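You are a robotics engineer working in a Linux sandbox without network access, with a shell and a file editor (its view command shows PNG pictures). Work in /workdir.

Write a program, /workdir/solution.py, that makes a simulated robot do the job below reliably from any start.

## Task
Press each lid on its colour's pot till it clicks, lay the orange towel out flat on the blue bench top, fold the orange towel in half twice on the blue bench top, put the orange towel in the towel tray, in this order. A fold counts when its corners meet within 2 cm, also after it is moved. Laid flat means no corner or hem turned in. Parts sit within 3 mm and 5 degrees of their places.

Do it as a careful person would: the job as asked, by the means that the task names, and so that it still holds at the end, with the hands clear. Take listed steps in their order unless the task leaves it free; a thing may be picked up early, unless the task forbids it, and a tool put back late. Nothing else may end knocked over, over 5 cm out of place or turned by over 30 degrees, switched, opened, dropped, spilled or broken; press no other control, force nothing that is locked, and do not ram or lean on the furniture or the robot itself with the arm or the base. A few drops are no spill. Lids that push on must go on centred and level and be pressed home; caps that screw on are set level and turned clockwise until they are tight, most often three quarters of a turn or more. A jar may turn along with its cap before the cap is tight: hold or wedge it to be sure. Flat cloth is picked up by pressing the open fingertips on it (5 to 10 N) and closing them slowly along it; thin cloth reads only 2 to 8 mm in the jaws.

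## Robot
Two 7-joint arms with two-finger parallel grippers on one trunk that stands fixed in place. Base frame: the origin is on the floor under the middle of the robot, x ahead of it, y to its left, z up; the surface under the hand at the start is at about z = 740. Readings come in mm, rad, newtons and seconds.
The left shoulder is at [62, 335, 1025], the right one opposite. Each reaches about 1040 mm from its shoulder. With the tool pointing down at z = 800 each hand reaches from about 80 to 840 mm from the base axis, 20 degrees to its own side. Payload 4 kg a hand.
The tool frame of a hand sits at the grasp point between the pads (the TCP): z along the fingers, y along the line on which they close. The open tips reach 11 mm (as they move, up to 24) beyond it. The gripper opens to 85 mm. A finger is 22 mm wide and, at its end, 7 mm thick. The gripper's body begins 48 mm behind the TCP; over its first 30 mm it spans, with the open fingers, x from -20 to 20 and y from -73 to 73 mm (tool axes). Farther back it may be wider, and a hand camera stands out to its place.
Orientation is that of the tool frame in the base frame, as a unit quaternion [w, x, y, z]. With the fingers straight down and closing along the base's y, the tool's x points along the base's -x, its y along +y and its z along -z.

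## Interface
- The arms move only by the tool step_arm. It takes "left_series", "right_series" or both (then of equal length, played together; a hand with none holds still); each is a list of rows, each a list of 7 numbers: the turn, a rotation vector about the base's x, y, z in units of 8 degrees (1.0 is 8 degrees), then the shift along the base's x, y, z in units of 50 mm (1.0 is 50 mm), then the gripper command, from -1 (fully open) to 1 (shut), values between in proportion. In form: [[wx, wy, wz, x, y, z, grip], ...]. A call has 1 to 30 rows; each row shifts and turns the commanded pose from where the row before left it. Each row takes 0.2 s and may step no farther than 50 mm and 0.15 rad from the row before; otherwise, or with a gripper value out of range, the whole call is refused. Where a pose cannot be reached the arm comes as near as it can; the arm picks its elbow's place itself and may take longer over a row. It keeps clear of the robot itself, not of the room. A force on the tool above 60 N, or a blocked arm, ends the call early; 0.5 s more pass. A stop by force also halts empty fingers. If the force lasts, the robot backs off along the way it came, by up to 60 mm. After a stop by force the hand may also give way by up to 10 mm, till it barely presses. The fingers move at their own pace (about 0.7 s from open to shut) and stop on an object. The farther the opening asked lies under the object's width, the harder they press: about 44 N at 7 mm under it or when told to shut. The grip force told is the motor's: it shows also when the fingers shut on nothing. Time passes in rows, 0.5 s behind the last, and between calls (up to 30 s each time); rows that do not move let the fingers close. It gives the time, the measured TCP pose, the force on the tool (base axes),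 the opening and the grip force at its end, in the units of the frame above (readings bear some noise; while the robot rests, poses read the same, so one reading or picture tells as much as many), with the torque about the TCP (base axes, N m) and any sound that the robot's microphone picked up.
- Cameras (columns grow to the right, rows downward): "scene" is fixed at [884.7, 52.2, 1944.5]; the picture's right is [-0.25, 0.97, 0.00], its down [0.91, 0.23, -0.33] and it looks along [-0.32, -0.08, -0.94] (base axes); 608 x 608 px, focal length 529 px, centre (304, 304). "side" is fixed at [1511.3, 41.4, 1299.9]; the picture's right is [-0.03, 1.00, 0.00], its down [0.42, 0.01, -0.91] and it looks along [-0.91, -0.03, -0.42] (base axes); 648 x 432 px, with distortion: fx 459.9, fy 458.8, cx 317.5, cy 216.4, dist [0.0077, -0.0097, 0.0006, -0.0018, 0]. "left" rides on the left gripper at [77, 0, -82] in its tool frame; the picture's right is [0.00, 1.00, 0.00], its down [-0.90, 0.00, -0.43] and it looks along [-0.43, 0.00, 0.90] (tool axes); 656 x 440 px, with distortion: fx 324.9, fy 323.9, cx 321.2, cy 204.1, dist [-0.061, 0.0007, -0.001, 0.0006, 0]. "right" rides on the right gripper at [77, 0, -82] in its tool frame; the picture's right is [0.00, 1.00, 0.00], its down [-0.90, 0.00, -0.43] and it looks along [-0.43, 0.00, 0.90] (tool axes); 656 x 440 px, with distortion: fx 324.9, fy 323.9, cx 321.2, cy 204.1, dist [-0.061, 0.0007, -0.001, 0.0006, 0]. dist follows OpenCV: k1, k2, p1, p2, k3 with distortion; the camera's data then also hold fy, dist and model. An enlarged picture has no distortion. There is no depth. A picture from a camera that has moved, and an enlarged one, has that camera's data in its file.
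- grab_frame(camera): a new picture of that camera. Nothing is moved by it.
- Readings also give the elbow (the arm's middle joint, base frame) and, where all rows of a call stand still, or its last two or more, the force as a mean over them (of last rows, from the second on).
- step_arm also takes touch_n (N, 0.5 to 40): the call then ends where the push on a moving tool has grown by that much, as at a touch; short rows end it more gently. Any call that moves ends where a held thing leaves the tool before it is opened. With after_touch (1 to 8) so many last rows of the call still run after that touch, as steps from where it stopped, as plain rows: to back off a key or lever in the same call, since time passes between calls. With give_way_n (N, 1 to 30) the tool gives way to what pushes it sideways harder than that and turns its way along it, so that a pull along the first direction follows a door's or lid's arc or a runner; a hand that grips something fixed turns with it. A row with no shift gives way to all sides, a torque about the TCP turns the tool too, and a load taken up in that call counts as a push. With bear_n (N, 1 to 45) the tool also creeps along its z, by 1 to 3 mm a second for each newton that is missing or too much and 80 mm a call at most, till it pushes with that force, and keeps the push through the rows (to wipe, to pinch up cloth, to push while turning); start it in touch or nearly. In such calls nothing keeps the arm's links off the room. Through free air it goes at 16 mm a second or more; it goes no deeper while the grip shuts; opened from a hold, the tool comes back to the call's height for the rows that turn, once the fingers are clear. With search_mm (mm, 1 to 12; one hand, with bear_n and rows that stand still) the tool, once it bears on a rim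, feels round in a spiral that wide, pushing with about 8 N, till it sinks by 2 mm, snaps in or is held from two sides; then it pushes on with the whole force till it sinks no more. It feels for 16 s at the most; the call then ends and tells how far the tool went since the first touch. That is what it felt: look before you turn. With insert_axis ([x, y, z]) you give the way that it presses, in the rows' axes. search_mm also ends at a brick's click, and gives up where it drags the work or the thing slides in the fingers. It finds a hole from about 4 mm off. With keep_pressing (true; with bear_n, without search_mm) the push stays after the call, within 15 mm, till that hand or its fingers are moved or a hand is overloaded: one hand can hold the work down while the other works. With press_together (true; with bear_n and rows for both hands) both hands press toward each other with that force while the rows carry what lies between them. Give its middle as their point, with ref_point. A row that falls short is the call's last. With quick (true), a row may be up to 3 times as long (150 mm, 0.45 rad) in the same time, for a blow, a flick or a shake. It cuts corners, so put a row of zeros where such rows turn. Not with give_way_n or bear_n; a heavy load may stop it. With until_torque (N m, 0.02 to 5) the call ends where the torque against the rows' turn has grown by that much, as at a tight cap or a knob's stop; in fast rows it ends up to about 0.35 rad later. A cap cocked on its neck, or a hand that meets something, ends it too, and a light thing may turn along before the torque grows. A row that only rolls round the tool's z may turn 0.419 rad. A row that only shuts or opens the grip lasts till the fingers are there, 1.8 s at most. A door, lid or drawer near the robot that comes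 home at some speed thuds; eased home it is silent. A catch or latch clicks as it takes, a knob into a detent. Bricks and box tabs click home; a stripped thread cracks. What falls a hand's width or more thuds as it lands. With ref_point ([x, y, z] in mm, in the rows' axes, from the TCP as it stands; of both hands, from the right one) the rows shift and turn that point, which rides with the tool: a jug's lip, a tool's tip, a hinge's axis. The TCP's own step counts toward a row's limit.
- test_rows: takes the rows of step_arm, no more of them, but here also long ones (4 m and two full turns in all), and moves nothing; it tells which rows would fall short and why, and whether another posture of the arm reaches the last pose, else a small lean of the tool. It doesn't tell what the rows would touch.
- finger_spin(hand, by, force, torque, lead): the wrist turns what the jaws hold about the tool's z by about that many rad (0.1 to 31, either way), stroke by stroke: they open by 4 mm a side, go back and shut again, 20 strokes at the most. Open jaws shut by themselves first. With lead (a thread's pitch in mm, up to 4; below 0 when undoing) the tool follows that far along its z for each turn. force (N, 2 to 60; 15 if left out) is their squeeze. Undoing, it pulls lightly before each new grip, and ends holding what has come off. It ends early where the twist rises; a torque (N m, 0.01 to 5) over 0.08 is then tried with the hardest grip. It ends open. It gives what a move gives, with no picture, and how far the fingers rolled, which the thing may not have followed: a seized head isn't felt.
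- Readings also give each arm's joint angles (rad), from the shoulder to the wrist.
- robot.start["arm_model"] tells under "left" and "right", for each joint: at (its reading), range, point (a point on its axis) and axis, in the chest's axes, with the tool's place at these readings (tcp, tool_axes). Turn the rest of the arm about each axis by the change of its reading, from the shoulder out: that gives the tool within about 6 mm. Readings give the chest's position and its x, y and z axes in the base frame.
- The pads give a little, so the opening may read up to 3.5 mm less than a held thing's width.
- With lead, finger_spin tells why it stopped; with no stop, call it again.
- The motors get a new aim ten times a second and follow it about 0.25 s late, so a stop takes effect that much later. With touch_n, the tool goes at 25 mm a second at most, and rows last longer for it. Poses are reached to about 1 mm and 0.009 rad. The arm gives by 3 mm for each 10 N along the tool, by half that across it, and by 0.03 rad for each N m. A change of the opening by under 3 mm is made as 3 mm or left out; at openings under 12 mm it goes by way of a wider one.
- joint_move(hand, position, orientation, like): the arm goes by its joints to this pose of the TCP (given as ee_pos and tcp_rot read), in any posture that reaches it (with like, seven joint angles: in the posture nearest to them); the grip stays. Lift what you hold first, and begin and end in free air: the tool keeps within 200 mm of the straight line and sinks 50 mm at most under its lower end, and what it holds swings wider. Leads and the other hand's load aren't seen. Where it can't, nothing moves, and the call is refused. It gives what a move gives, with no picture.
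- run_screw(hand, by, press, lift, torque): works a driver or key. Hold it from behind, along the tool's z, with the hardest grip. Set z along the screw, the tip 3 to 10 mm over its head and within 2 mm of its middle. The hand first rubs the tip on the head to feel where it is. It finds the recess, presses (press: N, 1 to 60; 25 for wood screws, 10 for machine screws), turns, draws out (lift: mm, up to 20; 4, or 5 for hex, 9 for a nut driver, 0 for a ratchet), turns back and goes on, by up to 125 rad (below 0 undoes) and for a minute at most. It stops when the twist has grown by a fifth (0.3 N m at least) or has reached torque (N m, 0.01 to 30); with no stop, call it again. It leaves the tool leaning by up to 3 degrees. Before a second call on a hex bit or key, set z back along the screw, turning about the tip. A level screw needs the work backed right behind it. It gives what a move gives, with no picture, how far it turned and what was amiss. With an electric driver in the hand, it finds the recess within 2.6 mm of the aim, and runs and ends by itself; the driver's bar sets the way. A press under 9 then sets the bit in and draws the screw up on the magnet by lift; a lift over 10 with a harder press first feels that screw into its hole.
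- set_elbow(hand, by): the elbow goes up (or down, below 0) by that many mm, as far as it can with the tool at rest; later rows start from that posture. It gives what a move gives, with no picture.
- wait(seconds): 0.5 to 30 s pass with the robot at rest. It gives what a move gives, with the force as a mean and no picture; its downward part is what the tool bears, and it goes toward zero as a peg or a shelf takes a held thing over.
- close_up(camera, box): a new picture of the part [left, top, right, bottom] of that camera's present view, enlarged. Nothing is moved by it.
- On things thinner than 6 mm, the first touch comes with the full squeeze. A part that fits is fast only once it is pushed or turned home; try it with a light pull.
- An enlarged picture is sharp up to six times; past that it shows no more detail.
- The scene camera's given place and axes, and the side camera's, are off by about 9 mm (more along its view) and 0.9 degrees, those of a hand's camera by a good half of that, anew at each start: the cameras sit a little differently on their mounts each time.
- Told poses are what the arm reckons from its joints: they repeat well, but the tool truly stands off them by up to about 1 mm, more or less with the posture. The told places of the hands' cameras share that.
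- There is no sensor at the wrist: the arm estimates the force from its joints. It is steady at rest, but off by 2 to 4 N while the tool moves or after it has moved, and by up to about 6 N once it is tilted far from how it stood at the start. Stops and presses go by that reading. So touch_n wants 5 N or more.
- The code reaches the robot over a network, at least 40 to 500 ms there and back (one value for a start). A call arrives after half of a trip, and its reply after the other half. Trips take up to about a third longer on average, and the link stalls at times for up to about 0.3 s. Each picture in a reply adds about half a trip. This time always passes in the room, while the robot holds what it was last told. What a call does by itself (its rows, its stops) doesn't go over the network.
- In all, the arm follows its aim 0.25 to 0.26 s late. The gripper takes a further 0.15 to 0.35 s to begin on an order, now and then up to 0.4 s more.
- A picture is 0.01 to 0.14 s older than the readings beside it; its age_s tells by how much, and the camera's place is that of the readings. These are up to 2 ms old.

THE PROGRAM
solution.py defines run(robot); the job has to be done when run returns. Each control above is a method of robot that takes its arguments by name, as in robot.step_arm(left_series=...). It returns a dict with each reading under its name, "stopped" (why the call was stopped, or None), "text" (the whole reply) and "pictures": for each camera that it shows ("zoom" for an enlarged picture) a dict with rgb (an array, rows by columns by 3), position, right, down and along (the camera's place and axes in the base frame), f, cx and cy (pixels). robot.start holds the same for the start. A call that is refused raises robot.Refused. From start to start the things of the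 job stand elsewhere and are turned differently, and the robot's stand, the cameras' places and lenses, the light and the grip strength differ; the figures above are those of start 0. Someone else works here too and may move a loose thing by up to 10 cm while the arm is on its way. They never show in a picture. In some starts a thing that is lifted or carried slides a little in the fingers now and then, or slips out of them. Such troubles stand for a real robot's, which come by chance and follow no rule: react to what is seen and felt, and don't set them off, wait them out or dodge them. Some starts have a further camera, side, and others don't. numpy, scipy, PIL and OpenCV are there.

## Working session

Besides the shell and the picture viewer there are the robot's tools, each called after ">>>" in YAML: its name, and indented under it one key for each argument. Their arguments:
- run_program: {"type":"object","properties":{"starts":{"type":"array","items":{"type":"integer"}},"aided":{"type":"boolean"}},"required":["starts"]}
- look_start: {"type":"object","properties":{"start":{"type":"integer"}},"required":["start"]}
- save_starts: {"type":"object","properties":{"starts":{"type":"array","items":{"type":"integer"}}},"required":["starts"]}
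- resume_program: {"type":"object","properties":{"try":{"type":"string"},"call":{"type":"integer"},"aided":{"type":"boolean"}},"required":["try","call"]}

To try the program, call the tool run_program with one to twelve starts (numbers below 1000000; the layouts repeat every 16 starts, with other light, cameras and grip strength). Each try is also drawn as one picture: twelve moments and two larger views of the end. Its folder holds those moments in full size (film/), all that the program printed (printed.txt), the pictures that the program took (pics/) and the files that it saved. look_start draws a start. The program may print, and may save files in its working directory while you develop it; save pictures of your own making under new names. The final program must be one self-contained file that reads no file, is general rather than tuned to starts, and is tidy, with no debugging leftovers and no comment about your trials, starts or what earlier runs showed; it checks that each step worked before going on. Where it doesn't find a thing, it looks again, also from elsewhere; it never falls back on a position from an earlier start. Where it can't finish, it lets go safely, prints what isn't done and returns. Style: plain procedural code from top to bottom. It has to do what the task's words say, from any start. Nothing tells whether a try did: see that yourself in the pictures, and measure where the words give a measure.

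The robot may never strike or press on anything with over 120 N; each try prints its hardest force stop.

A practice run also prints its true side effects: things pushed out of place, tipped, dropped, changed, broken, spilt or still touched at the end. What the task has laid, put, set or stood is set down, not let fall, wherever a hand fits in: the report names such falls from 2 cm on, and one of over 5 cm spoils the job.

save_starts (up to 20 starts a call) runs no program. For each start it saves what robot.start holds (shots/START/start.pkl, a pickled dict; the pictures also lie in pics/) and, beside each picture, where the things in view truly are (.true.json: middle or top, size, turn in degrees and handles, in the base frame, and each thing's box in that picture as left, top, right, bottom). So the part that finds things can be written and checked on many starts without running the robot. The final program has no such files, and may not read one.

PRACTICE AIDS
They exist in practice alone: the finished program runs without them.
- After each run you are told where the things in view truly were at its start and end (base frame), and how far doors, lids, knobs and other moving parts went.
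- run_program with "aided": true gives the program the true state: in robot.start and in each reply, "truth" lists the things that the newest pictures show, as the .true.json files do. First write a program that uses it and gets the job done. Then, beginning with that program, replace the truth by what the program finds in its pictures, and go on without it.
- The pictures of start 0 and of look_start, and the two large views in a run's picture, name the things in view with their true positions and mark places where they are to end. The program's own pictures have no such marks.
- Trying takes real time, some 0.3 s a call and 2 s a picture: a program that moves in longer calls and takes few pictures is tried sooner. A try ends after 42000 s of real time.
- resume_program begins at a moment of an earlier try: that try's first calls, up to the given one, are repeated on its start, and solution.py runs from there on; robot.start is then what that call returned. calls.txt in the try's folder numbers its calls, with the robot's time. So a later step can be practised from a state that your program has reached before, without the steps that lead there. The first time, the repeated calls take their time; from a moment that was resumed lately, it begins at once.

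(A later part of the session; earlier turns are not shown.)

```bash
cd /workdir; python3 dev/feat2.py 98 2>&1 | cut -c1-150
```

```text
113 159 366   most  8 y  5 x  7 z  3 | W 143 step   8   8   4 gap  10 [211. 141.] [2. 5.] [1. 0. 3. 8.] 3.6
114 178 542   most  9 y  6 x  6 z  6 | W 149 step  12  12  12 gap   8 [215. 145.] [9. 1.] [3. 1. 3. 3.] 1.5
114 169 432   most  9 y  7 x  6 z  3 | W 146 step  20  13  13 gap  10 [216. 144.] [18.  5.] [ 0.  1.  4. 10.] 2.8
112 138 324 T most  9 y  6 x  7 z  6 | W 149 step  11  11   6 gap   6 [206. 143.] [1. 9.] [1. 2. 5. 7.] 2.2
113 167 332   most  9 y  9 x  4 z  5 | W 150 step   9   9   9 gap   9 [211. 144.] [11.  3.] [0. 0. 4. 7.] 4.0
108 154 286   most  9 y  9 x  5 z  3 | W 146 step  13  13  13 gap   9 [208. 143.] [14.  1.] [2. 0. 4. 2.] 1.3
108 145 319   most 10 y  8 x  6 z  3 | W 147 step  14  14  14 gap  13 [211. 142.] [5. 5.] [1. 0. 8. 1.] 3.8
114 169 281   most 10 y  8 x  7 z  2 | W 144 step  25  16  16 gap  12 [216. 143.] [19.  7.] [ 0.  1.  5. 12.] 2.8
114 174 314 T most 10 y  6 x  4 z 10 | W 150 step   5   5   5 gap   5 [199. 148.] [42.  6.] [15.  1.  6.  7.] 5.0
108 144 282   most 11 y  9 x  6 z  3 | W 146 step  18  14  14 gap  13 [210. 144.] [3. 2.] [2. 1. 6. 8.] 3.6
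108 149 284   most 11 y 10 x  9 z  6 | W 151 step  15   8   5 gap   6 [209. 146.] [5. 6.] [2. 1. 3. 1.] 1.7
112 144 295   most 12 y 10 x  7 z  4 | W 147 step  62  24  17 gap  22 [218. 145.] [15. 17.] [ 1.  2.  6. 24.] 3.2
113 166 391 T most 12 y  5 x 10 z  4 | W 148 step  14  14  12 gap   9 [215. 146.] [1. 3.] [ 3.  1.  5. 11.] 1.3
114 178 567 T most 12 y  9 x  2 z  9 | W 149 step  10  10   8 gap   7 [207. 144.] [10.  2.] [12.  1.  5.  9.] 3.5
108 149 305 T most 13 y 12 x  2 z  8 | W 136 step  21  11   3 gap   9 [208. 142.] [ 5. 17.] [7. 2. 4. 3.] 2.5
113 166 365   most 14 y  7 x 12 z  3 | W 145 step   9   9   6 gap  12 [217. 145.] [9. 4.] [3. 1. 5. 2.] 1.4
113 159 390 T most 14 y  9 x 10 z  5 | W 148 step  19  19  16 gap  11 [200. 143.] [8. 3.] [ 3.  1.  7. 16.] 3.2
114 174 289   most 14 y 10 x 10 z  6 | W 146 step  19  12   1 gap   6 [217. 143.] [13.  1.] [4. 1. 1. 1.] 1.5
113 167 356 T most 15 y 12 x  8 z  6 | W 153 step  18  18  16 gap  11 [207. 145.] [5. 3.] [3. 0. 7. 1.] 1.4
114 174 524   most 15 y 15 x 11 z  9 | W 153 step  16  16  14 gap  11 [209. 147.] [1. 5.] [3. 1. 5. 1.] 1.4
114 172 321   most 16 y 10 x 14 z  4 | W 148 step  22   3   3 gap   7 [211. 143.] [3. 0.] [0. 2. 0. 5.] 2.9
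107 140 068 T most 16 y 14 x 11 z 10 | W 156 step  20  20  18 gap  13 [214. 146.] [13. 24.] [ 2.  1. 14.  2.] 2.7
114 169 457 T most 17 y 14 x 10 z  5 | W 151 step  20  20  20 gap  15 [206. 146.] [4. 2.] [ 6.  1. 10. 16.] 1.7
105 140 058   most 17 y 16 x 11 z  8 | W 143 step  17  17   6 gap   9 [217. 145.] [ 4. 11.] [1. 4. 4. 6.] 1.7
108 154 306 T most 17 y 15 x  7 z  6 | W 140 step  20  20  18 gap  13 [210. 144.] [ 5. 10.] [7. 4. 8. 1.] 2.3
112 140 320   most 18 y 12 x 16 z  2 | W 145 step  24  24   8 gap  10 [215. 142.] [16.  3.] [ 0.  2.  3. 10.] 3.0
114 178 336   most 18 y  5 x 13 z 16 | W 148 step   4   4   1 gap   5 [216. 145.] [7. 0.] [2. 1. 1. 2.] 1.5
113 160 378 T most 18 y 13 x  8 z 12 | W 158 step  19  17  17 gap   9 [208. 147.] [ 1. 16.] [1. 7. 7. 7.] 1.7
113 158 322   most 19 y 15 x 11 z  3 | W 147 step  20  20  11 gap   9 [217. 144.] [7. 0.] [4. 1. 5. 2.] 1.4
108 144 305 T most 19 y 13 x 12 z  7 | W 151 step  21  21  21 gap  14 [201. 146.] [28.  4.] [10.  1. 10.  3.] 3.3
108 153 276   most 19 y 18 x  6 z  3 | W 148 step  23  23   1 gap   9 [210. 141.] [21.  2.] [8. 1. 4. 3.] 1.5
114 173 499   most 19 y 15 x 16 z  4 | W 150 step  29  14  14 gap  12 [210. 137.] [ 7. 22.] [2. 5. 9. 1.] 3.1
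108 145 339 T most 19 y 16 x  9 z  6 | W 154 step  23  21  21 gap  14 [199. 145.] [16. 13.] [ 3.  0. 12. 10.] 2.2
113 156 351   most 19 y 13 x  6 z 16 | W 152 step  21  21  18 gap  13 [213. 145.] [11. 12.] [ 1.  1. 10.  2.] 4.0
098 140 067   most 19 y 19 x  9 z  4 | W 152 step   7   4   4 gap   7 [220. 146.] [11. 10.] [4. 6. 3. 1.] 1.2
108 151 357 T most 20 y 15 x 15 z 14 | W 156 step  22  22  22 gap  11 [212. 145.] [26. 25.] [ 1.  1. 13.  2.] 2.8
113 160 353   most 20 y 16 x  8 z 11 | W 157 step  16   4   4 gap   8 [216. 146.] [ 8. 12.] [1. 8. 4. 5.] 2.7
108 151 337   most 20 y 20 x 10 z 11 | W 155 step   4   4   4 gap   5 [212. 147.] [13. 10.] [2. 5. 1. 0.] 1.3
105 140 036   most 20 y 20 x 11 z  9 | W 151 step  23   4   4 gap   9 [218. 146.] [2. 1.] [2. 2. 4. 2.] 1.6
112 138 299   most 21 y 10 x 18 z  2 | W 143 step   9   9   9 gap   7 [211. 139.] [1. 3.] [2. 2. 3. 0.] 3.2
103 140 044   most 21 y 10 x  6 z 20 | W 147 step   4   4   4 gap   3 [217. 134.] [14.  8.] [1. 2. 0. 4.] 2.4
099 140 037   most 21 y 20 x  5 z  6 | W 162 step   5   5   5 gap   8 [217. 148.] [15. 41.] [5. 3. 9. 3.] 2.8
114 176 279   most 21 y 20 x  8 z  3 | W 154 step  25  25   3 gap  11 [209. 147.] [ 7. 10.] [3. 1. 7. 4.] 1.5
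104 140 057   most 21 y 17 x 14 z  7 | W 149 step  21  18   4 gap   9 [218. 148.] [5. 2.] [1. 3. 5. 6.] 1.6
114 172 347 T most 21 y 15 x 14 z  7 | W 154 step  23  23  23 gap  15 [204. 145.] [ 8. 12.] [2. 0. 9. 1.] 1.4
112 139 338   most 22 y 12 x 18 z  2 | W 154 step  30  30  30 gap  17 [218. 147.] [23. 12.] [ 0.  2. 12.  8.] 2.6
112 151 305   most 22 y 19 x  8 z 17 | W 151 step   9   9   9 gap   9 [213. 142.] [2. 9.] [ 2.  3.  3. 11.] 3.2
114 168 291   most 22 y  7 x 21 z  5 | W 145 step  11   7   7 gap   7 [198. 141.] [2. 7.] [2. 4. 0. 3.] 4.2
114 179 310   most 23 y 21 x 15 z 11 | W 145 step  16  14  14 gap  10 [212. 141.] [5. 7.] [ 1.  1.  3. 10.] 3.0
112 152 289   most 23 y 21 x 16 z  2 | W 153 step  25  25   4 gap   9 [207. 141.] [ 2. 22.] [1. 1. 8. 1.] 1.8
107 140 036   most 23 y 20 x 12 z  8 | W 152 step   4   4   4 gap   8 [217. 147.] [2. 3.] [2. 2. 4. 1.] 1.5
114 171 327   most 23 y 23 x 10 z  4 | W 154 step   9   1   1 gap   4 [207. 150.] [11.  3.] [5. 4. 1. 1.] 1.8
113 158 360 T most 24 y 16 x 17 z  5 | W 155 step  25  25  25 gap  18 [216. 147.] [ 6. 12.] [ 4.  0. 14.  6.] 1.6
114 170 313   most 24 y 24 x 11 z  3 | W 143 step  20  20  19 gap   8 [212. 144.] [16.  7.] [ 1.  1.  5. 15.] 3.6
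104 140 036   most 24 y 19 x 16 z 10 | W 152 step   6   6   4 gap   8 [218. 148.] [4. 2.] [2. 3. 3. 4.] 1.2
106 140 036   most 25 y 22 x 17 z 11 | W 152 step  25   8   8 gap  10 [218. 146.] [4. 3.] [2. 1. 5. 1.] 1.5
114 177 462   most 26 y 25 x  6 z  2 | W 153 step  15   8   8 gap  10 [214. 145.] [11.  7.] [5. 1. 3. 1.] 1.6
114 179 336 T most 26 y 24 x 11 z 16 | W 153 step  20  16  16 gap  14 [204. 144.] [5. 8.] [1. 1. 8. 2.] 1.5
114 177 492 T most 26 y 24 x 12 z  2 | W 154 step  32  30  30 gap  14 [215. 148.] [13.  8.] [ 1.  0. 12. 11.] 2.4
114 170 533   most 28 y 28 x 11 z  8 | W 149 step  17  17  17 gap  10 [215. 145.] [3. 1.] [3. 1. 4. 2.] 1.4
114 170 558 T most 28 y 28 x 10 z 15 | W 154 step  23  21  17 gap  10 [213. 148.] [13.  3.] [2. 0. 6. 5.] 2.0
113 165 347 T most 29 y 21 x 23 z 10 | W 153 step  32  32  30 gap  21 [215. 149.] [4. 9.] [ 8.  1. 21.  7.] 2.1
114 172 516   most 30 y 22 x 20 z  5 | W 152 step  32  28  28 gap  20 [208. 144.] [ 9. 11.] [ 3.  1. 14.  3.] 2.4
112 141 326   most 30 y 24 x 16 z  8 | W 153 step  38  34  34 gap  18 [211. 147.] [1. 0.] [ 2.  1. 10.  0.] 1.5
112 155 362   most 30 y 30 x 11 z  3 | W 160 step  25  25  23 gap  13 [208. 144.] [18. 28.] [ 9.  9.  7. 15.] 6.5
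114 179 587   most 31 y 23 x 21 z 14 | W 155 step  41  35  35 gap  23 [219. 148.] [4. 6.] [ 3.  0. 14.  1.] 1.7
113 165 323   most 32 y 31 x 17 z  3 | W 145 step  22   8   8 gap   9 [210. 144.] [14.  5.] [3. 0. 3. 2.] 1.3
112 153 339   most 35 y 31 x 18 z  5 | W 158 step  37  13  13 gap  15 [219. 148.] [0. 7.] [0. 1. 6. 1.] 1.6
108 146 348 T most 37 y 25 x 21 z 22 | W 150 step  14   7   7 gap   9 [220. 143.] [ 5. 18.] [ 7.  1. 11.  8.] 3.1
112 143 314   most 38 y 28 x 25 z  2 | W 150 step  40  40  40 gap  22 [211. 146.] [4. 6.] [ 7.  4. 11.  3.] 2.7
108 155 322   most 38 y 36 x 29 z  6 | W 156 step  41  41  41 gap  16 [220. 148.] [ 0. 13.] [ 4.  2. 12.  2.] 2.2
108 146 327   most 40 y 27 x 12 z 29 | W 148 step  25   5   5 gap   9 [216. 146.] [9. 0.] [3. 1. 5. 0.] 1.2
114 177 278   most 43 y 42 x  7 z  2 | W 157 step  11  11   7 gap  11 [203. 152.] [ 0. 10.] [11.  7.  4.  0.] 2.6
```

```bash
cd /workdir; cat dev/fold2stat.py; python3 dev/fold2stat.py '11[234]*' 2>&1 | cut -c1-260
```

```text
"""per second fold: where the held pair's corners are (top T, bottom B) from the right fingertips, and the final stack"""
import sys,glob,re,numpy as np
def calls(run):
    out=[]; tw=None; P={}
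    for l in open(run+'/trace.txt'):
        if re.match(r'\d+ ',l): out.append(dict(n=int(l.split()[0]),head=l.split()[2],notes=[],tw=tw,P=dict(P)))
        elif l.startswith('     towel'): tw=np.array(eval(l[11:l.index('open')]),float)-[0,0,740]; out[-1]['tw']=tw
        elif l.startswith(('     l ','     r ')):
            P[l[5]]=(np.array(eval(l[7:l.index(']')+1]))-[0,0,740],float(re.search(r'w=([\d.]+)',l)[1])); out[-1]['P']=dict(P)
        elif l.startswith('## ') and out: out[-1]['notes'].append(l[3:].strip())
    return out
f=lambda v:'('+' '.join(f'{x:3.0f}' for x in v)+')'
if __name__=='__main__':
  for run in sorted(glob.glob('/workdir/runs/'+sys.argv[1])):
    C=calls(run); top=None
    for i,c in enumerate(C):
        if any(n=='STAGE flat' for n in c['notes']): top=set(np.argsort(c['tw'][:,0])[:2])
        if any(n=='STAGE fold1' for n in c['notes']):
            o=c['tw']; R=set(np.argsort(o[:,1])[:2]); T=(R&top).pop(); B=(R-top).pop(); t=(top-R).pop(); b=({0,1,2,3}-R-top).pop()
            line=f"{run[-3:]}@{c['n']} B-T {f(o[B]-o[T])} b-t {f(o[b]-o[t])}"; done=False
            for d in C[i+1:]:
                N=' '.join(d['notes']); o=d['tw']
                if 'LOST' in N and 'STAGE fold2' not in N: break
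                if 'REPORT eased' in N or 'REPORT hanging' in N: p,w=d['P']['r']; line+=f"\n   {d['n']} {'eased' if 'eased' in N else 'hang '} w {w} T {f(o[T]-p)} B {f(o[B]-p)}"+(f" b-t {f(o[b]-o[t])}" if 'hang' in N else '')
                if 'REPORT station' in N: p,w=d['P']['r']; last=f"\n   {d['n']} down  w {w} T {f(o[T]-p)} B {f(o[B]-p)} b {f(o[b]-p)} t {f(o[t]-p)}"
                if 'STAGE fold2' in N: line+=last+f"\n   {d['n']} end         T {f(o[T]-p)} B {f(o[B]-p)} b {f(o[b]-p)} t {f(o[t]-p)} MOST {max(np.linalg.norm(u-v) for u in o for v in o):.0f}"; done=True; break
            if done: print(line)
138@262 B-T (  2  -4  -1) b-t (  2   0  -1)
   274 eased w 4.7 T (-10   0 -20) B ( -8   1 -26)
   280 hang  w 4.4 T (  1  -4 -22) B (  4  -4 -26) b-t (  3 -14   2)
   290 down  w 4.4 T ( -4  -2 -22) B (  0  -4 -26) b (-10 -28 -31) t (-12 -22 -33)
   299 end         T (  2 -32 -31) B (  4 -32 -32) b (-10 -28 -33) t (-14 -22 -33) MOST 21
139@299 B-T (  4  -4   0) b-t (  2  -4  -1)
   313 eased w 5.2 T (-13   0 -21) B (-11   1 -25)
   319 hang  w 5.2 T ( -3  -2 -25) B (  0  -3 -28) b-t (  7 -28   0)
   329 down  w 5.2 T ( -8  -3 -23) B ( -5  -2 -27) b ( -1 -29 -34) t ( -8 -17 -34)
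   338 end         T ( -7 -28 -32) B ( -4 -30 -34) b ( 11 -40 -34) t (  3 -28 -34) MOST 22
140@283 B-T (  2  -2  -1) b-t (  2  -3  -3)
   295 eased w 4.9 T (-11   1 -16) B ( -9   2 -24)
   301 hang  w 4.9 T ( -2  -1 -19) B (  3  -3 -24) b-t ( -3 -11  -5)
   311 down  w 4.9 T ( -7  -2 -18) B ( -4  -2 -26) b ( -3 -35 -34) t ( -9 -23 -36)
   320 end         T ( -5 -32 -34) B ( -1 -35 -36) b ( 11 -39 -36) t (  0 -27 -36) MOST 18
141@287 B-T (  2   1  -3) b-t (  3   0  -1)
   301 eased w 4.8 T (-13   0 -20) B ( -9   1 -25)
   307 hang  w 4.8 T ( -2  -2 -20) B (  3  -3 -24) b-t ( 13 -14  -3)
   317 down  w 4.8 T ( -3  -2 -20) B (  0  -1 -25) b (  4 -28 -14) t (-17  -8 -34)
   326 end         T ( -5 -32 -27) B ( -4 -17 -32) b ( -2 -38 -28) t (-17 -13 -35) MOST 30
143@241 B-T (  3   1  -4) b-t (  3  -2  -1)
   255 eased w 5.9 T (-10   1 -21) B ( -9   2 -25)
   272 eased w 3.2 T (-11   1 -21) B ( -8   1 -32)
   289 eased w 4.9 T (-12   1 -22) B (-16   2 -23)
   295 hang  w 4.9 T ( -1  -2 -24) B ( -4  -1 -28) b-t ( 10   8 -12)
   305 down  w 4.3 T ( -6  -2 -22) B (-10  -2 -24) b ( -5 -30 -34) t (-28  -4 -33)
   314 end         T ( -7 -29 -32) B (-10 -25 -34) b ( -2 -35 -34) t (-27  -7 -33) MOST 38
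144@258 B-T (  6  -1  -2) b-t (  2  -2  -1)
   270 eased w 4.3 T (-11   0 -16) B ( -9   1 -24)
   276 hang  w 4.3 T ( -3  -1 -19) B (  2  -3 -25) b-t (  8   1  -5)
   286 down  w 4.3 T ( -7  -3 -18) B ( -3  -2 -24) b (  1 -38 -32) t ( -6 -30 -32)
   295 end         T ( -4 -33 -30) B ( -6 -34 -32) b (  1 -42 -34) t ( -7 -33 -34) MOST 12
146@267 B-T (  4   4  -7) b-t (  1   2  -2)
   279 eased w 2.3 T ( -6   0  -6) B ( -2   2 -24)
   285 hang  w 2.3 T ( -4   0  -7) B (  4  -2 -23) b-t ( -2 -15 -54)
   295 down  w 2.3 T ( -4  -0  -7) B (  3  -1 -23) b (-10 -41 -34) t ( 27  90 -34)
   304 end         T ( -8 -31 -29) B ( -5 -18 -25) b (-10 -41 -34) t ( 27  90 -34) MOST 136
151@269 B-T ( -3  -5  -9) b-t (  2  -2  -2)
   280 eased w 5.3 T (  3  -1  -6) B (-12   1 -24)
   286 hang  w 5.0 T (  6  -3  -3) B ( -2  -2 -27) b-t (  0  -5  -1)
   296 down  w 5.0 T (  9  -0  -6) B ( -6  -2 -26) b ( -4 -36 -33) t (-10 -16 -35)
   305 end         T ( -4 -32 -18) B ( -5 -38 -33) b ( -5 -40 -35) t (-12 -20 -35) MOST 22
152@253 B-T (  5   3  -1) b-t (  8  -2  -1)
   264 eased w 3.2 T (-11   1 -20) B ( -6   1 -22)
   270 hang  w 3.2 T ( -0  -2 -22) B (  6  -3 -22) b-t (-10  -6   3)
   280 down  w 3.2 T ( -6  -3 -21) B ( -1  -2 -23) b ( -6 -37 -33) t (-14 -16 -35)
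   289 end         T ( -2 -36 -33) B (  3 -32 -33) b ( -5 -39 -35) t (-14 -18 -35) MOST 23
153@302 B-T (  2  10   0) b-t ( 10  10   0)
   314 eased w 4.1 T (-10   1 -19) B ( -8   2 -25)
   320 hang  w 4.1 T ( -1  -2 -22) B (  4  -3 -26) b-t ( -2 -11 -16)
   330 down  w 4.1 T ( -7  -1 -20) B ( -3  -1 -26) b ( -8 -37 -34) t (-19  -4 -34)
   339 end         T ( -7 -33 -29) B ( -0 -16 -31) b ( -5 -42 -34) t (-18 -10 -34) MOST 35
155@306 B-T (  2  -5  -1) b-t (  4  -5  -1)
   320 eased w 10.8 T (-11  -5  -4) B (-19 -28 -55)
   337 eased w 5.2 T (-13   0 -18) B (-19   0 -20)
   343 hang  w 5.2 T ( -4  -2 -21) B ( -8  -1 -26) b-t (  9 -57  -1)
   353 down  w 5.2 T ( -7  -4 -19) B (-12  -5 -23) b ( -1 -47 -35) t (-13 -19 -35)
   362 end         T ( -3 -35 -32) B (-11 -36 -34) b ( -4 -51 -35) t (-16 -23 -35) MOST 30
156@262 B-T (  9  -2  -2) b-t (  1  -2  -3)
   276 eased w 8.1 T (-12   0 -22) B ( -5   1 -25)
   293 eased w 5.1 T ( -9  -0  -6) B (-14   2 -26)
   336 hang  w 3.9 T (  6  -2  -8) B ( -0  -2 -29) b-t (  3  -5  -3)
   343 down  w 3.9 T (  4  -1 -10) B ( -6  -2 -29) b ( -8 -37 -29) t (-12 -25 -34)
   351 end         T (-12 -31 -18) B (-11 -31 -31) b ( -6 -44 -31) t (-12 -32 -34) MOST 19
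158@252 B-T (  5  -1  -2) b-t (  7  -1  -5)
   264 eased w 4.3 T (-14   0 -19) B ( -6   2 -25)
   307 hang  w 4.1 T ( -2  -3 -24) B (  6  -5 -27) b-t (  7  -9  -9)
   314 down  w 4.1 T ( -9  -2 -22) B ( -1  -2 -28) b ( -2 -36 -32) t (-13 -21 -35)
   322 end         T ( -9 -34 -32) B ( -2 -34 -33) b ( -2 -38 -35) t (-13 -23 -35) MOST 19
159@297 B-T (  6  -1  -4) b-t (  4  -3  -1)
   308 eased w 4.0 T (-14   1 -19) B ( -8   2 -25)
   351 hang  w 3.5 T ( -4  -1 -22) B (  5  -3 -26) b-t (  2  -1   2)
   358 down  w 3.5 T ( -9  -1 -21) B ( -1  -1 -27) b (-11 -32 -31) t (-14 -27 -34)
   366 end         T (-12 -36 -31) B ( -6 -34 -31) b (-10 -37 -34) t (-13 -32 -34) MOST 8
160@243 B-T (  5  -6  -3) b-t (  3  -3  -1)
   257 eased w 9.7 T (-11  -3 -12) B ( -8  -0 -26)
   276 eased w 7.9 T (-11  -2 -22) B (-14  -1 -25)
   295 eased w 5.8 T (-13   0 -20) B (-18   0 -24)
   338 hang  w 4.3 T ( -1  -2 -23) B ( -3  -2 -28) b-t (  6  -9   1)
   345 down  w 4.3 T ( -8  -3 -22) B (-11  -3 -26) b ( -6 -32 -18) t (-12 -18 -34)
   353 end         T ( -3 -37 -27) B (-11 -37 -28) b ( -6 -47 -23) t (-10 -31 -34) MOST 20
161@266 B-T (  2   1  -2) b-t (  3  -1  -1)
   278 eased w 4.4 T (-12   0 -19) B (-10   1 -24)
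   321 hang  w 4.0 T ( -6  -0 -21) B ( -2  -2 -28) b-t (  2  -7  -5)
   328 down  w 4.0 T ( -8  -1 -21) B ( -3  -2 -28) b ( -4 -33 -29) t ( -8 -19 -34)
   339 end         T (104 -100 -34) B (  5 -57 -31) b (  4 -61 -33) t ( -3 -47 -34) MOST 119
162@249 B-T (  2   5  -8) b-t (  1   3  -2)
   260 eased w 2.5 T ( -5   1  -8) B ( -8 -31 -55)
   276 eased w 3.6 T (-11   1 -18) B ( -8   2 -24)
   295 eased w 7.2 T (-11  -1 -21) B (-12   0 -25)
   324 eased w 3.6 T (-10   0 -13) B (-10   2 -25)
   340 eased w 3.2 T (-17   0 -10) B (-20   2 -24)
   357 eased w 4.0 T (-19   1 -17) B (-21   3 -24)
   400 hang  w 3.6 T (-12   0 -22) B (-10  -1 -30) b-t (-38 -54 -47)
   407 down  w 3.6 T (-14  -2 -21) B (-13  -2 -29) b ( -9 -35 -35) t ( 25  93 -35)
   415 end         T (-15 -37 -34) B (-16 -29 -35) b ( -8 -39 -35) t ( 24  91 -35) MOST 134
163@274 B-T (  2  -4   0) b-t (  5   3   0)
   286 eased w 3.1 T ( -4   0 -12) B ( -5   1 -26)
   329 hang  w 3.1 T (  1  -1 -12) B (  5  -3 -26) b-t ( 34   4 -33)
   336 down  w 3.1 T ( -1  -0 -12) B (  3  -1 -26) b (-10 -26 -29) t (-44  28 -33)
   344 end         T ( -3 -35 -33) B ( -3 -13 -31) b (-11 -28 -31) t (-44  28 -33) MOST 75
165@254 B-T (  6   2  -2) b-t (  4   0  -2)
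   265 eased w 4.8 T (-13   0 -22) B ( -7   1 -25)
   308 hang  w 4.5 T ( -2  -2 -23) B (  8  -3 -25) b-t (  9   7  -7)
   315 down  w 4.5 T ( -8  -1 -22) B (  2  -1 -26) b (  0 -38 -29) t (-12 -23 -34)
   323 end         T ( -6 -40 -34) B (  4 -12 -31) b ( 10 -43 -33) t ( -8 -30 -34) MOST 32
166@296 B-T (  4  -1  -3) b-t (  5  -2  -4)
   307 eased w 3.9 T ( -8   0 -18) B ( -6   0 -25)
   350 hang  w 3.9 T ( -0  -2 -19) B (  4  -4 -25) b-t (  5   1  -2)
   357 down  w 3.9 T ( -4  -2 -18) B ( -1  -2 -26) b ( -8 -32 -34) t (-14 -26 -34)
   365 end         T ( -9 -36 -32) B ( -1 -36 -31) b ( -7 -36 -34) t (-13 -30 -34) MOST 14
167@263 B-T (  3   2  -2) b-t (  4  -1  -1)
   274 eased w 3.5 T (-14   1 -18) B (-12   2 -24)
   317 hang  w 3.2 T ( -4  -1 -23) B ( -0  -2 -29) b-t ( -5 -13   0)
   324 down  w 3.2 T ( -8  -0 -22) B ( -5  -1 -29) b (-13 -30 -30) t (-15 -22 -34)
   332 end         T (-17 -25 -29) B (-13 -26 -30) b (-14 -33 -32) t (-16 -24 -34) MOST 9
168@257 B-T (  7   0  -2) b-t (  5  -2  -2)
   269 eased w 3.7 T (-10   2 -19) B ( -5   3 -26)
   275 hang  w 3.7 T ( -0  -1 -21) B (  6  -1 -25) b-t (  6   0   0)
   283 down  w 3.7 T ( -5  -2 -20) B (  1  -0 -26) b ( 19 -31 -31) t ( -3 -28 -34)
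   291 end         T (  3 -37 -29) B ( 10 -32 -30) b ( 22 -35 -32) t (  0 -32 -34) MOST 22
169@248 B-T (  1  -5  -1) b-t (  3  -1  -2)
   259 eased w 4.8 T (-12   0 -17) B (-10   1 -24)
   265 hang  w 4.8 T ( -4  -2 -21) B (  1  -2 -26) b-t (  1  -6   1)
   273 down  w 4.8 T ( -7  -4 -20) B ( -2  -2 -26) b (  2 -33 -29) t ( -3 -27 -34)
   281 end         T ( -6 -33 -32) B ( -1 -34 -33) b (  3 -38 -34) t ( -3 -31 -34) MOST 10
169@384 B-T (  4  -1  -1) b-t (  0  -3  -3)
   395 eased w 4.8 T (-13   0 -15) B ( -9   2 -20)
   416 hang  w 4.4 T ( -6  -2 -20) B (  0  -2 -23) b-t (  5  -3  -2)
   424 down  w 4.8 T ( -9  -3 -19) B ( -4  -2 -23) b (  0 -38 -30) t ( -4 -34 -35)
   432 end         T ( -7 -38 -32) B ( -1 -38 -33) b (  0 -43 -35) t ( -5 -37 -35) MOST 9
170@279 B-T (  2  -1  -1) b-t (  4   1  -2)
   291 eased w 3.9 T (-10   1 -18) B ( -8   2 -25)
   297 hang  w 3.9 T ( -0  -2 -20) B (  4  -2 -26) b-t ( 10 -11  -5)
   305 down  w 3.9 T ( -5  -2 -19) B ( -2  -2 -26) b (  3 -34 -31) t ( -8 -20 -34)
   313 end         T ( -2 -27 -33) B (  5 -13 -31) b (  9 -37 -32) t ( -4 -24 -34) MOST 24
170@484 B-T (  4  -8  -1) b-t (  6  -4  -7)
   496 eased w 3.3 T ( -3   0 -14) B ( -7   1 -26)
   517 hang  w 3.3 T (  4  -2 -14) B (  5  -3 -26) b-t ( 12   3   1)
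   525 down  w 3.3 T (  0  -2 -14) B ( -1  -2 -26) b (  2 -30 -27) t ( -8 -20 -34)
   533 end         T (  4 -24 -30) B ( -2  -4 -30) b (  0 -32 -26) t ( -7 -20 -34) MOST 28
171@293 B-T (  5   9  -1) b-t (  6   2   0)
   305 eased w 3.7 T (-12   1 -19) B ( -0   1 -16)
   311 hang  w 3.7 T ( -4  -1 -23) B (  5  -1 -15) b-t ( -1   4 -12)
   319 down  w 3.7 T ( -7  -3 -22) B (  3   0 -15) b (  3 -33 -34) t ( -4 -12 -33)
   327 end         T (  5 -37 -32) B (  9 -19 -30) b (  5 -37 -34) t ( -2 -15 -33) MOST 23
171@540 B-T (  5   7  -3) b-t (  4   5   0)
   552 eased w 2.2 T (  5   0  -9) B (  1   0 -31)
   558 hang  w 2.2 T (  8  -1  -7) B (  8  -3 -26) b-t ( 37   2 -33)
   566 down  w 2.2 T (  7   1  -8) B (  1  -1 -27) b ( -7 -32 -34) t (-33  32 -17)
   574 end         T (  8 -31 -25) B ( -2  -3 -32) b ( -7 -32 -34) t (-32  32 -17) MOST 75
172@245 B-T (  9  -6   0) b-t (  3  -5  -4)
   259 eased w 7.9 T (-11  -0 -22) B ( -7  -0 -25)
   279 eased w 10.4 T (-16  -3 -12) B (-12  -0 -26)
   299 eased w 7.6 T (-15  -4 -12) B (-12   2 -27)
   305 hang  w 7.6 T ( -9  -7 -17) B (  1  -2 -30) b-t (  9  -4  -7)
   313 down  w 7.2 T ( -9  -9 -14) B ( -6  -4 -29) b (  7 -30 -30) t ( -3 -21 -34)
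   321 end         T ( -5 -29 -30) B (  2 -27 -34) b ( 10 -30 -34) t ( -2 -22 -34) MOST 16
172@448 B-T (  7  -3  -6) b-t (  3  -7  -1)
   462 eased w 11.2 T ( -9  -5  -6) B (-15 -22 -56)
   479 eased w 4.0 T ( -8  -1  -9) B (-12   0 -13)
   500 hang  w 4.0 T ( -3  -2 -11) B ( -4  -2 -16) b-t ( 13  -3  -2)
   508 down  w 4.0 T ( -5  -2 -10) B ( -8  -4 -14) b ( 15 -44 -32) t ( -9 -28 -34)
   516 end         T (  7 -40 -28) B ( -0 -36 -34) b ( 17 -48 -34) t ( -8 -32 -34) MOST 30
173@463 B-T (  3 -19  -1) b-t (-17 -18   8)
   477 eased w 3.0 T (-12   0  -7) B (-10   1 -24)
   483 hang  w 2.7 T ( -7  -1 -12) B (  3  -2 -25) b-t (-22  10  17)
   491 down  w 2.7 T ( -8  -3 -11) B ( -1  -2 -26) b (  0 -19 -34) t ( 17 -25 -31)
   499 end         T (  1 -21 -30) B (  7 -32 -34) b ( -2 -19 -34) t ( 16 -26 -34) MOST 19
174@256 B-T (  5  -3  -1) b-t (  5  -2  -4)
   267 eased w 3.6 T ( -8   1 -17) B ( -4   2 -25)
   273 hang  w 3.6 T ( -1  -2 -19) B (  6  -1 -25) b-t (  5  -3  -2)
   281 down  w 3.6 T ( -4  -2 -18) B (  1  -1 -26) b (  5 -33 -32) t ( -3 -27 -34)
   289 end         T (  5 -40 -28) B (  9 -38 -30) b (  4 -37 -32) t ( -3 -31 -34) MOST 14
174@473 B-T (  5  -2  -7) b-t ( -6   6 -17)
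   487 eased w 4.0 T (-10   0 -18) B ( -6   1 -25)
   508 hang  w 4.0 T ( -1  -2 -22) B (  5  -2 -27) b-t (  6 -28 -12)
   516 down  w 4.0 T ( -6  -3 -21) B ( -1  -1 -27) b (  2 -35 -34) t (  3 -20 -34)
   524 end         T ( -7 -27 -25) B ( -3 -27 -31) b (  1 -36 -34) t (  3 -21 -34) MOST 15
176@245 B-T (  3   0  -7) b-t (  2  -3  -1)
   257 eased w 4.0 T (-10   1 -18) B ( -5   1 -24)
   263 hang  w 4.0 T ( -2  -2 -21) B (  4  -2 -23) b-t (  2 -21  -3)
   271 down  w 4.0 T ( -5  -2 -20) B (  0  -2 -24) b (  3 -35 -34) t ( -7 -16 -32)
   279 end         T (  3 -31 -31) B (  5 -32 -32) b (  4 -37 -34) t ( -5 -18 -33) MOST 21
177@245 B-T (  2   1  -4) b-t (  3   1  -1)
   256 eased w 4.5 T (-11   0 -18) B ( -9   2 -25)
   262 hang  w 4.5 T ( -6  -1 -20) B ( -2  -1 -26) b-t (  6   0 -10)
   270 down  w 4.5 T ( -6  -4 -20) B ( -3  -2 -26) b (  3 -31 -32) t ( -9   3 -34)
   278 end         T ( 14 -36 -34) B (  6 -34 -32) b (  6 -34 -34) t ( -7   1 -34) MOST 43
177@396 B-T (  3   4   0) b-t (  3   3  -1)
   408 eased w 2.4 T (-13   3 -24) B ( -5 -31 -55)
   425 eased w 3.2 T (-15   2 -10) B ( -9   2 -24)
   446 hang  w 3.2 T (-13   0 -14) B ( -2  -1 -26) b-t ( 14 -10 -13)
   454 down  w 3.2 T (-13  -4 -13) B ( -3  -2 -26) b (  2 -36 -30) t (-10 -14 -34)
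   462 end         T (  2 -38 -33) B (  3 -35 -32) b (  5 -41 -34) t ( -8 -19 -34) MOST 26
178@303 B-T (  3  -1  -2) b-t (  0  -3  -2)
   314 eased w 3.0 T ( -7  -0   4) B (  4   1  -6)
   320 hang  w 3.0 T ( -8   1   1) B (  5  -0  -5) b-t (  7 -29   3)
   328 down  w 2.7 T ( -8  -1   2) B (  5   1  -5) b ( -3 -30 -32) t ( -2 -27 -33)
   336 end         T ( -7 -26 -17) B (  6 -26 -17) b ( -3 -30 -32) t ( -2 -28 -33) MOST 18
178@493 B-T (  4   1  -3) b-t ( -1  -2  -1)
   505 eased w 5.3 T (-10   0 -20) B ( -6   0 -25)
   526 hang  w 4.9 T ( -4  -2 -22) B (  3  -2 -26) b-t (  1  -2  -2)
   534 down  w 4.9 T ( -6  -3 -23) B (  2  -2 -28) b ( -3 -33 -34) t ( -5 -27 -34)
   542 end         T ( -8 -30 -28) B ( -2 -32 -30) b ( -3 -35 -33) t ( -5 -29 -34) MOST 9
179@276 B-T (  5   1   0) b-t (  6   4  -2)
   288 eased w 2.9 T ( -5   1 -11) B ( -4   2 -24)
   294 hang  w 2.9 T ( -1  -0 -12) B (  3  -1 -24) b-t ( 12 -17   5)
   302 down  w 2.9 T ( -2  -1 -11) B (  2  -1 -24) b (  5 -32 -23) t ( -3 -25 -34)
   310 end         T (  7 -18 -25) B ( 10 -13 -27) b (  7 -35 -23) t ( -3 -28 -34) MOST 23
179@554 B-T ( -7 -17 -11) b-t (  6  -5  -3)
   565 eased w 2.3 T (  1   1  -6) B ( -9   2 -23)
   571 hang  w 2.3 T (  2   1  -5) B ( -2  -1 -24) b-t ( 20 -27  -3)
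   579 down  w 2.3 T (  2   1  -6) B ( -4  -1 -25) b (  8 -25 -34) t (-17  -9 -31)
   587 end         T (  5 -20 -20) B (  4 -24 -29) b (  9 -29 -34) t (-17 -12 -30) MOST 31
```

```bash
cd /workdir; cat dev/exp45.py; ls -lt runs | head -30; for d in runs/109* runs/110* runs/111*; do echo $d; ls $d | head -8; head -3 $d/calls.txt; done 2>/dev/null | head -80
```

```text
exec(open('/workdir/dev/common.py').read())
TOWEL_TIME = 900
f3=lambda v:'('+' '.join(f'{x:3.0f}' for x in v)+')'
def report(tag):
    for t in state['reply'].get('truth', []):
        if t['name'] == 'orange towel':
            o = np.array(t['own_corners']); d = lambda i, j: round(length(o[i] - o[j]))
            note('REPORT', tag, 'hems', d(0, 1), d(3, 2), 'sides', d(0, 3), d(1, 2), 'diag', d(0, 2), d(1, 3), 'top', t['top_z'], 'open', t['lies_open'], np.round(o - [0, 0, 740]).astype(int).tolist())
    if tag in ('eased','hanging'): side_view()
_move=move
def move(*a,**k):
    if state['reply']['time']>state.get('deadline',1e9)+60:
        state['deadline']=1e9; raise Trouble('hard stop')
    return _move(*a,**k)
_fa=fold_across
def fold_across(plan):
    o=own(); near=np.argsort(o[:,0])[:2]; far=np.argsort(o[:,0])[2:]
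    T,t=near[np.argsort(o[near,1])]; B,b=far[np.argsort(o[far,1])]; state['ids']=(T,B,t,b)
    return _fa(plan)
def holds2(holds,corner,angle,way,height,lag=0,drop=0,tilt=0):
    places = {hand: corner + turned([0, way], angle) + turned(hold, angle - lag) for hand, hold in holds.items()}
    heights = {"right": height, "left": height - np.interp(height, (20, 110), (0, drop))}
    return kept_apart(places, lambda hand, lean: holding(hand, places[hand], heights[hand], -SIDE[hand] * heading(angle - lag), lean+np.array([0,-tilt])))
BACK=[(94,134),(92,126),(56,82),(26,42),(-11,9)]
V0=[(-148,264),(-24,238),(20,216),(62,172)]
VAR={'level':(12,V0,BACK),
 'lt':(0,[(w,h,0,0,25) for w,h in V0],[(94,134,0,0,8)]+BACK[1:]),
 'lead':(18,[(w,h,-10,0,0) for w,h in V0],BACK),
 'up':(16,[(w,h,0,-15,0) for w,h in V0],BACK)}
_ld=lay_doubled
def lay_doubled(holds,start,start_angle):
    state['lays']=state.get('lays',0)+1
    if state['lays']==1 or state['reply']['time']>state['deadline']-30: return _ld(holds,start,start_angle)
    state['deadline']=state['reply']['time']+200
    T,B,t,b=state['ids']; names=list(VAR)[1:]; import os; n=int(os.getcwd().split('start')[-1]); k=n%len(names)
    here,ang=start,start_angle
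    for name in names[k:]+names[:k]:
        ex,out,back=VAR[name]; corner=np.array([start[0],state['middle']-17]); way=out[0][0]
        carry(*[holds2(holds,here+p*(corner+[0,way]-here),(1-p)*ang,0,40+p*242,*(p*np.array(out[0][2:]))) for p in np.linspace(.2,1,5)],{'rows':3},step=30)
        o=own(); line='hang '+f3(o[b]-o[t])
        carry(*[holds2(holds,corner,0,*s) for s in out],step=16)
        o=own(); line+=' out '+f3(o[b]-o[t])+' at '+f3(o[b][:2]-corner)
        here,ang=free_corner(o[b][:2],ex); b0=o[b]
        carry(*[holds2(holds,here,ang,*s) for s in back],step=16)
        o=own(); note('VAR',name,line,'back',f3(turned((o[b]-o[t])[:2],-ang)),'moved',f3(o[b]-b0),'ang',round(ang),'top',truth('orange towel')['top_z']-740,'T',f3(o[T]-fingertips('right')),thickness('right'),thickness('left'))
    r=_ld(holds,np.array([start[0],here[1]]),ang); state['deadline']=state['reply']['time']+30
    o=own(); note('VAR level back',f3(turned((o[b]-o[t])[:2],-12)))
    return r
_pit=put_in_tray
def put_in_tray(plan):
    _pit(plan)
    if not state.get('again') and state.get('lays',0)<2:
        state['again']=1; note('STAGE tray'); raise Lost
_st=spread_towel
def spread_towel(stacked):
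    if state.get('lays',0)>=2: raise Trouble('end')
    return _st(stacked)
total 1088
drwxr-xr-x 4 agent agent 4096 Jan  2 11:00 115_start175
drwxr-xr-x 4 agent agent 4096 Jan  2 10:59 115_start168
drwxr-xr-x 4 agent agent 4096 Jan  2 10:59 115_start171
drwxr-xr-x 4 agent agent 4096 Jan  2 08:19 114_start173
drwxr-xr-x 4 agent agent 4096 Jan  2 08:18 114_start168
drwxr-xr-x 4 agent agent 4096 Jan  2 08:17 114_start172
drwxr-xr-x 4 agent agent 4096 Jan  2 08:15 114_start170
drwxr-xr-x 4 agent agent 4096 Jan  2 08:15 114_start171
drwxr-xr-x 4 agent agent 4096 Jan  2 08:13 114_start179
drwxr-xr-x 4 agent agent 4096 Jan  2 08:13 114_start176
drwxr-xr-x 4 agent agent 4096 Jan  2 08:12 114_start177
drwxr-xr-x 4 agent agent 4096 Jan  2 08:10 114_start178
drwxr-xr-x 4 agent agent 4096 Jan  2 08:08 114_start174
drwxr-xr-x 4 agent agent 4096 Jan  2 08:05 114_start169
drwxr-xr-x 4 agent agent 4096 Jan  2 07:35 114_start175
drwxr-xr-x 4 agent agent 4096 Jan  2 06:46 113_start162
drwxr-xr-x 4 agent agent 4096 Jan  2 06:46 113_start160
drwxr-xr-x 4 agent agent 4096 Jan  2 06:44 113_start156
drwxr-xr-x 4 agent agent 4096 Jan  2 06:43 113_start166
drwxr-xr-x 4 agent agent 4096 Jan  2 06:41 113_start159
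drwxr-xr-x 4 agent agent 4096 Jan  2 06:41 113_start158
drwxr-xr-x 4 agent agent 4096 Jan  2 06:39 113_start163
drwxr-xr-x 4 agent agent 4096 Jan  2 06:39 113_start161
drwxr-xr-x 4 agent agent 4096 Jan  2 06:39 113_start165
drwxr-xr-x 4 agent agent 4096 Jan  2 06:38 113_start167
drwxr-xr-x 4 agent agent 4096 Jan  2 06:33 113_start164
drwxr-xr-x 4 agent agent 4096 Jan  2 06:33 113_start157
drwxr-xr-x 4 agent agent 4096 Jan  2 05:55 112_start143
drwxr-xr-x 4 agent agent 4096 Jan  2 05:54 112_start150
runs/109_start144
calls.txt
film
film.png
pics
printed.txt
solution.py
1 5.6 s wait
runs/110_start145
calls.txt
film
film.png
pics
printed.txt
solution.py
1 5.7 s wait
runs/111_start140
calls.txt
film
film.png
pics
printed.txt
shot_001.pkl
shot_002.pkl
shot_005.pkl
1 7.9 s joint_move
2 15.2 s joint_move
3 17.4 s step_arm
```

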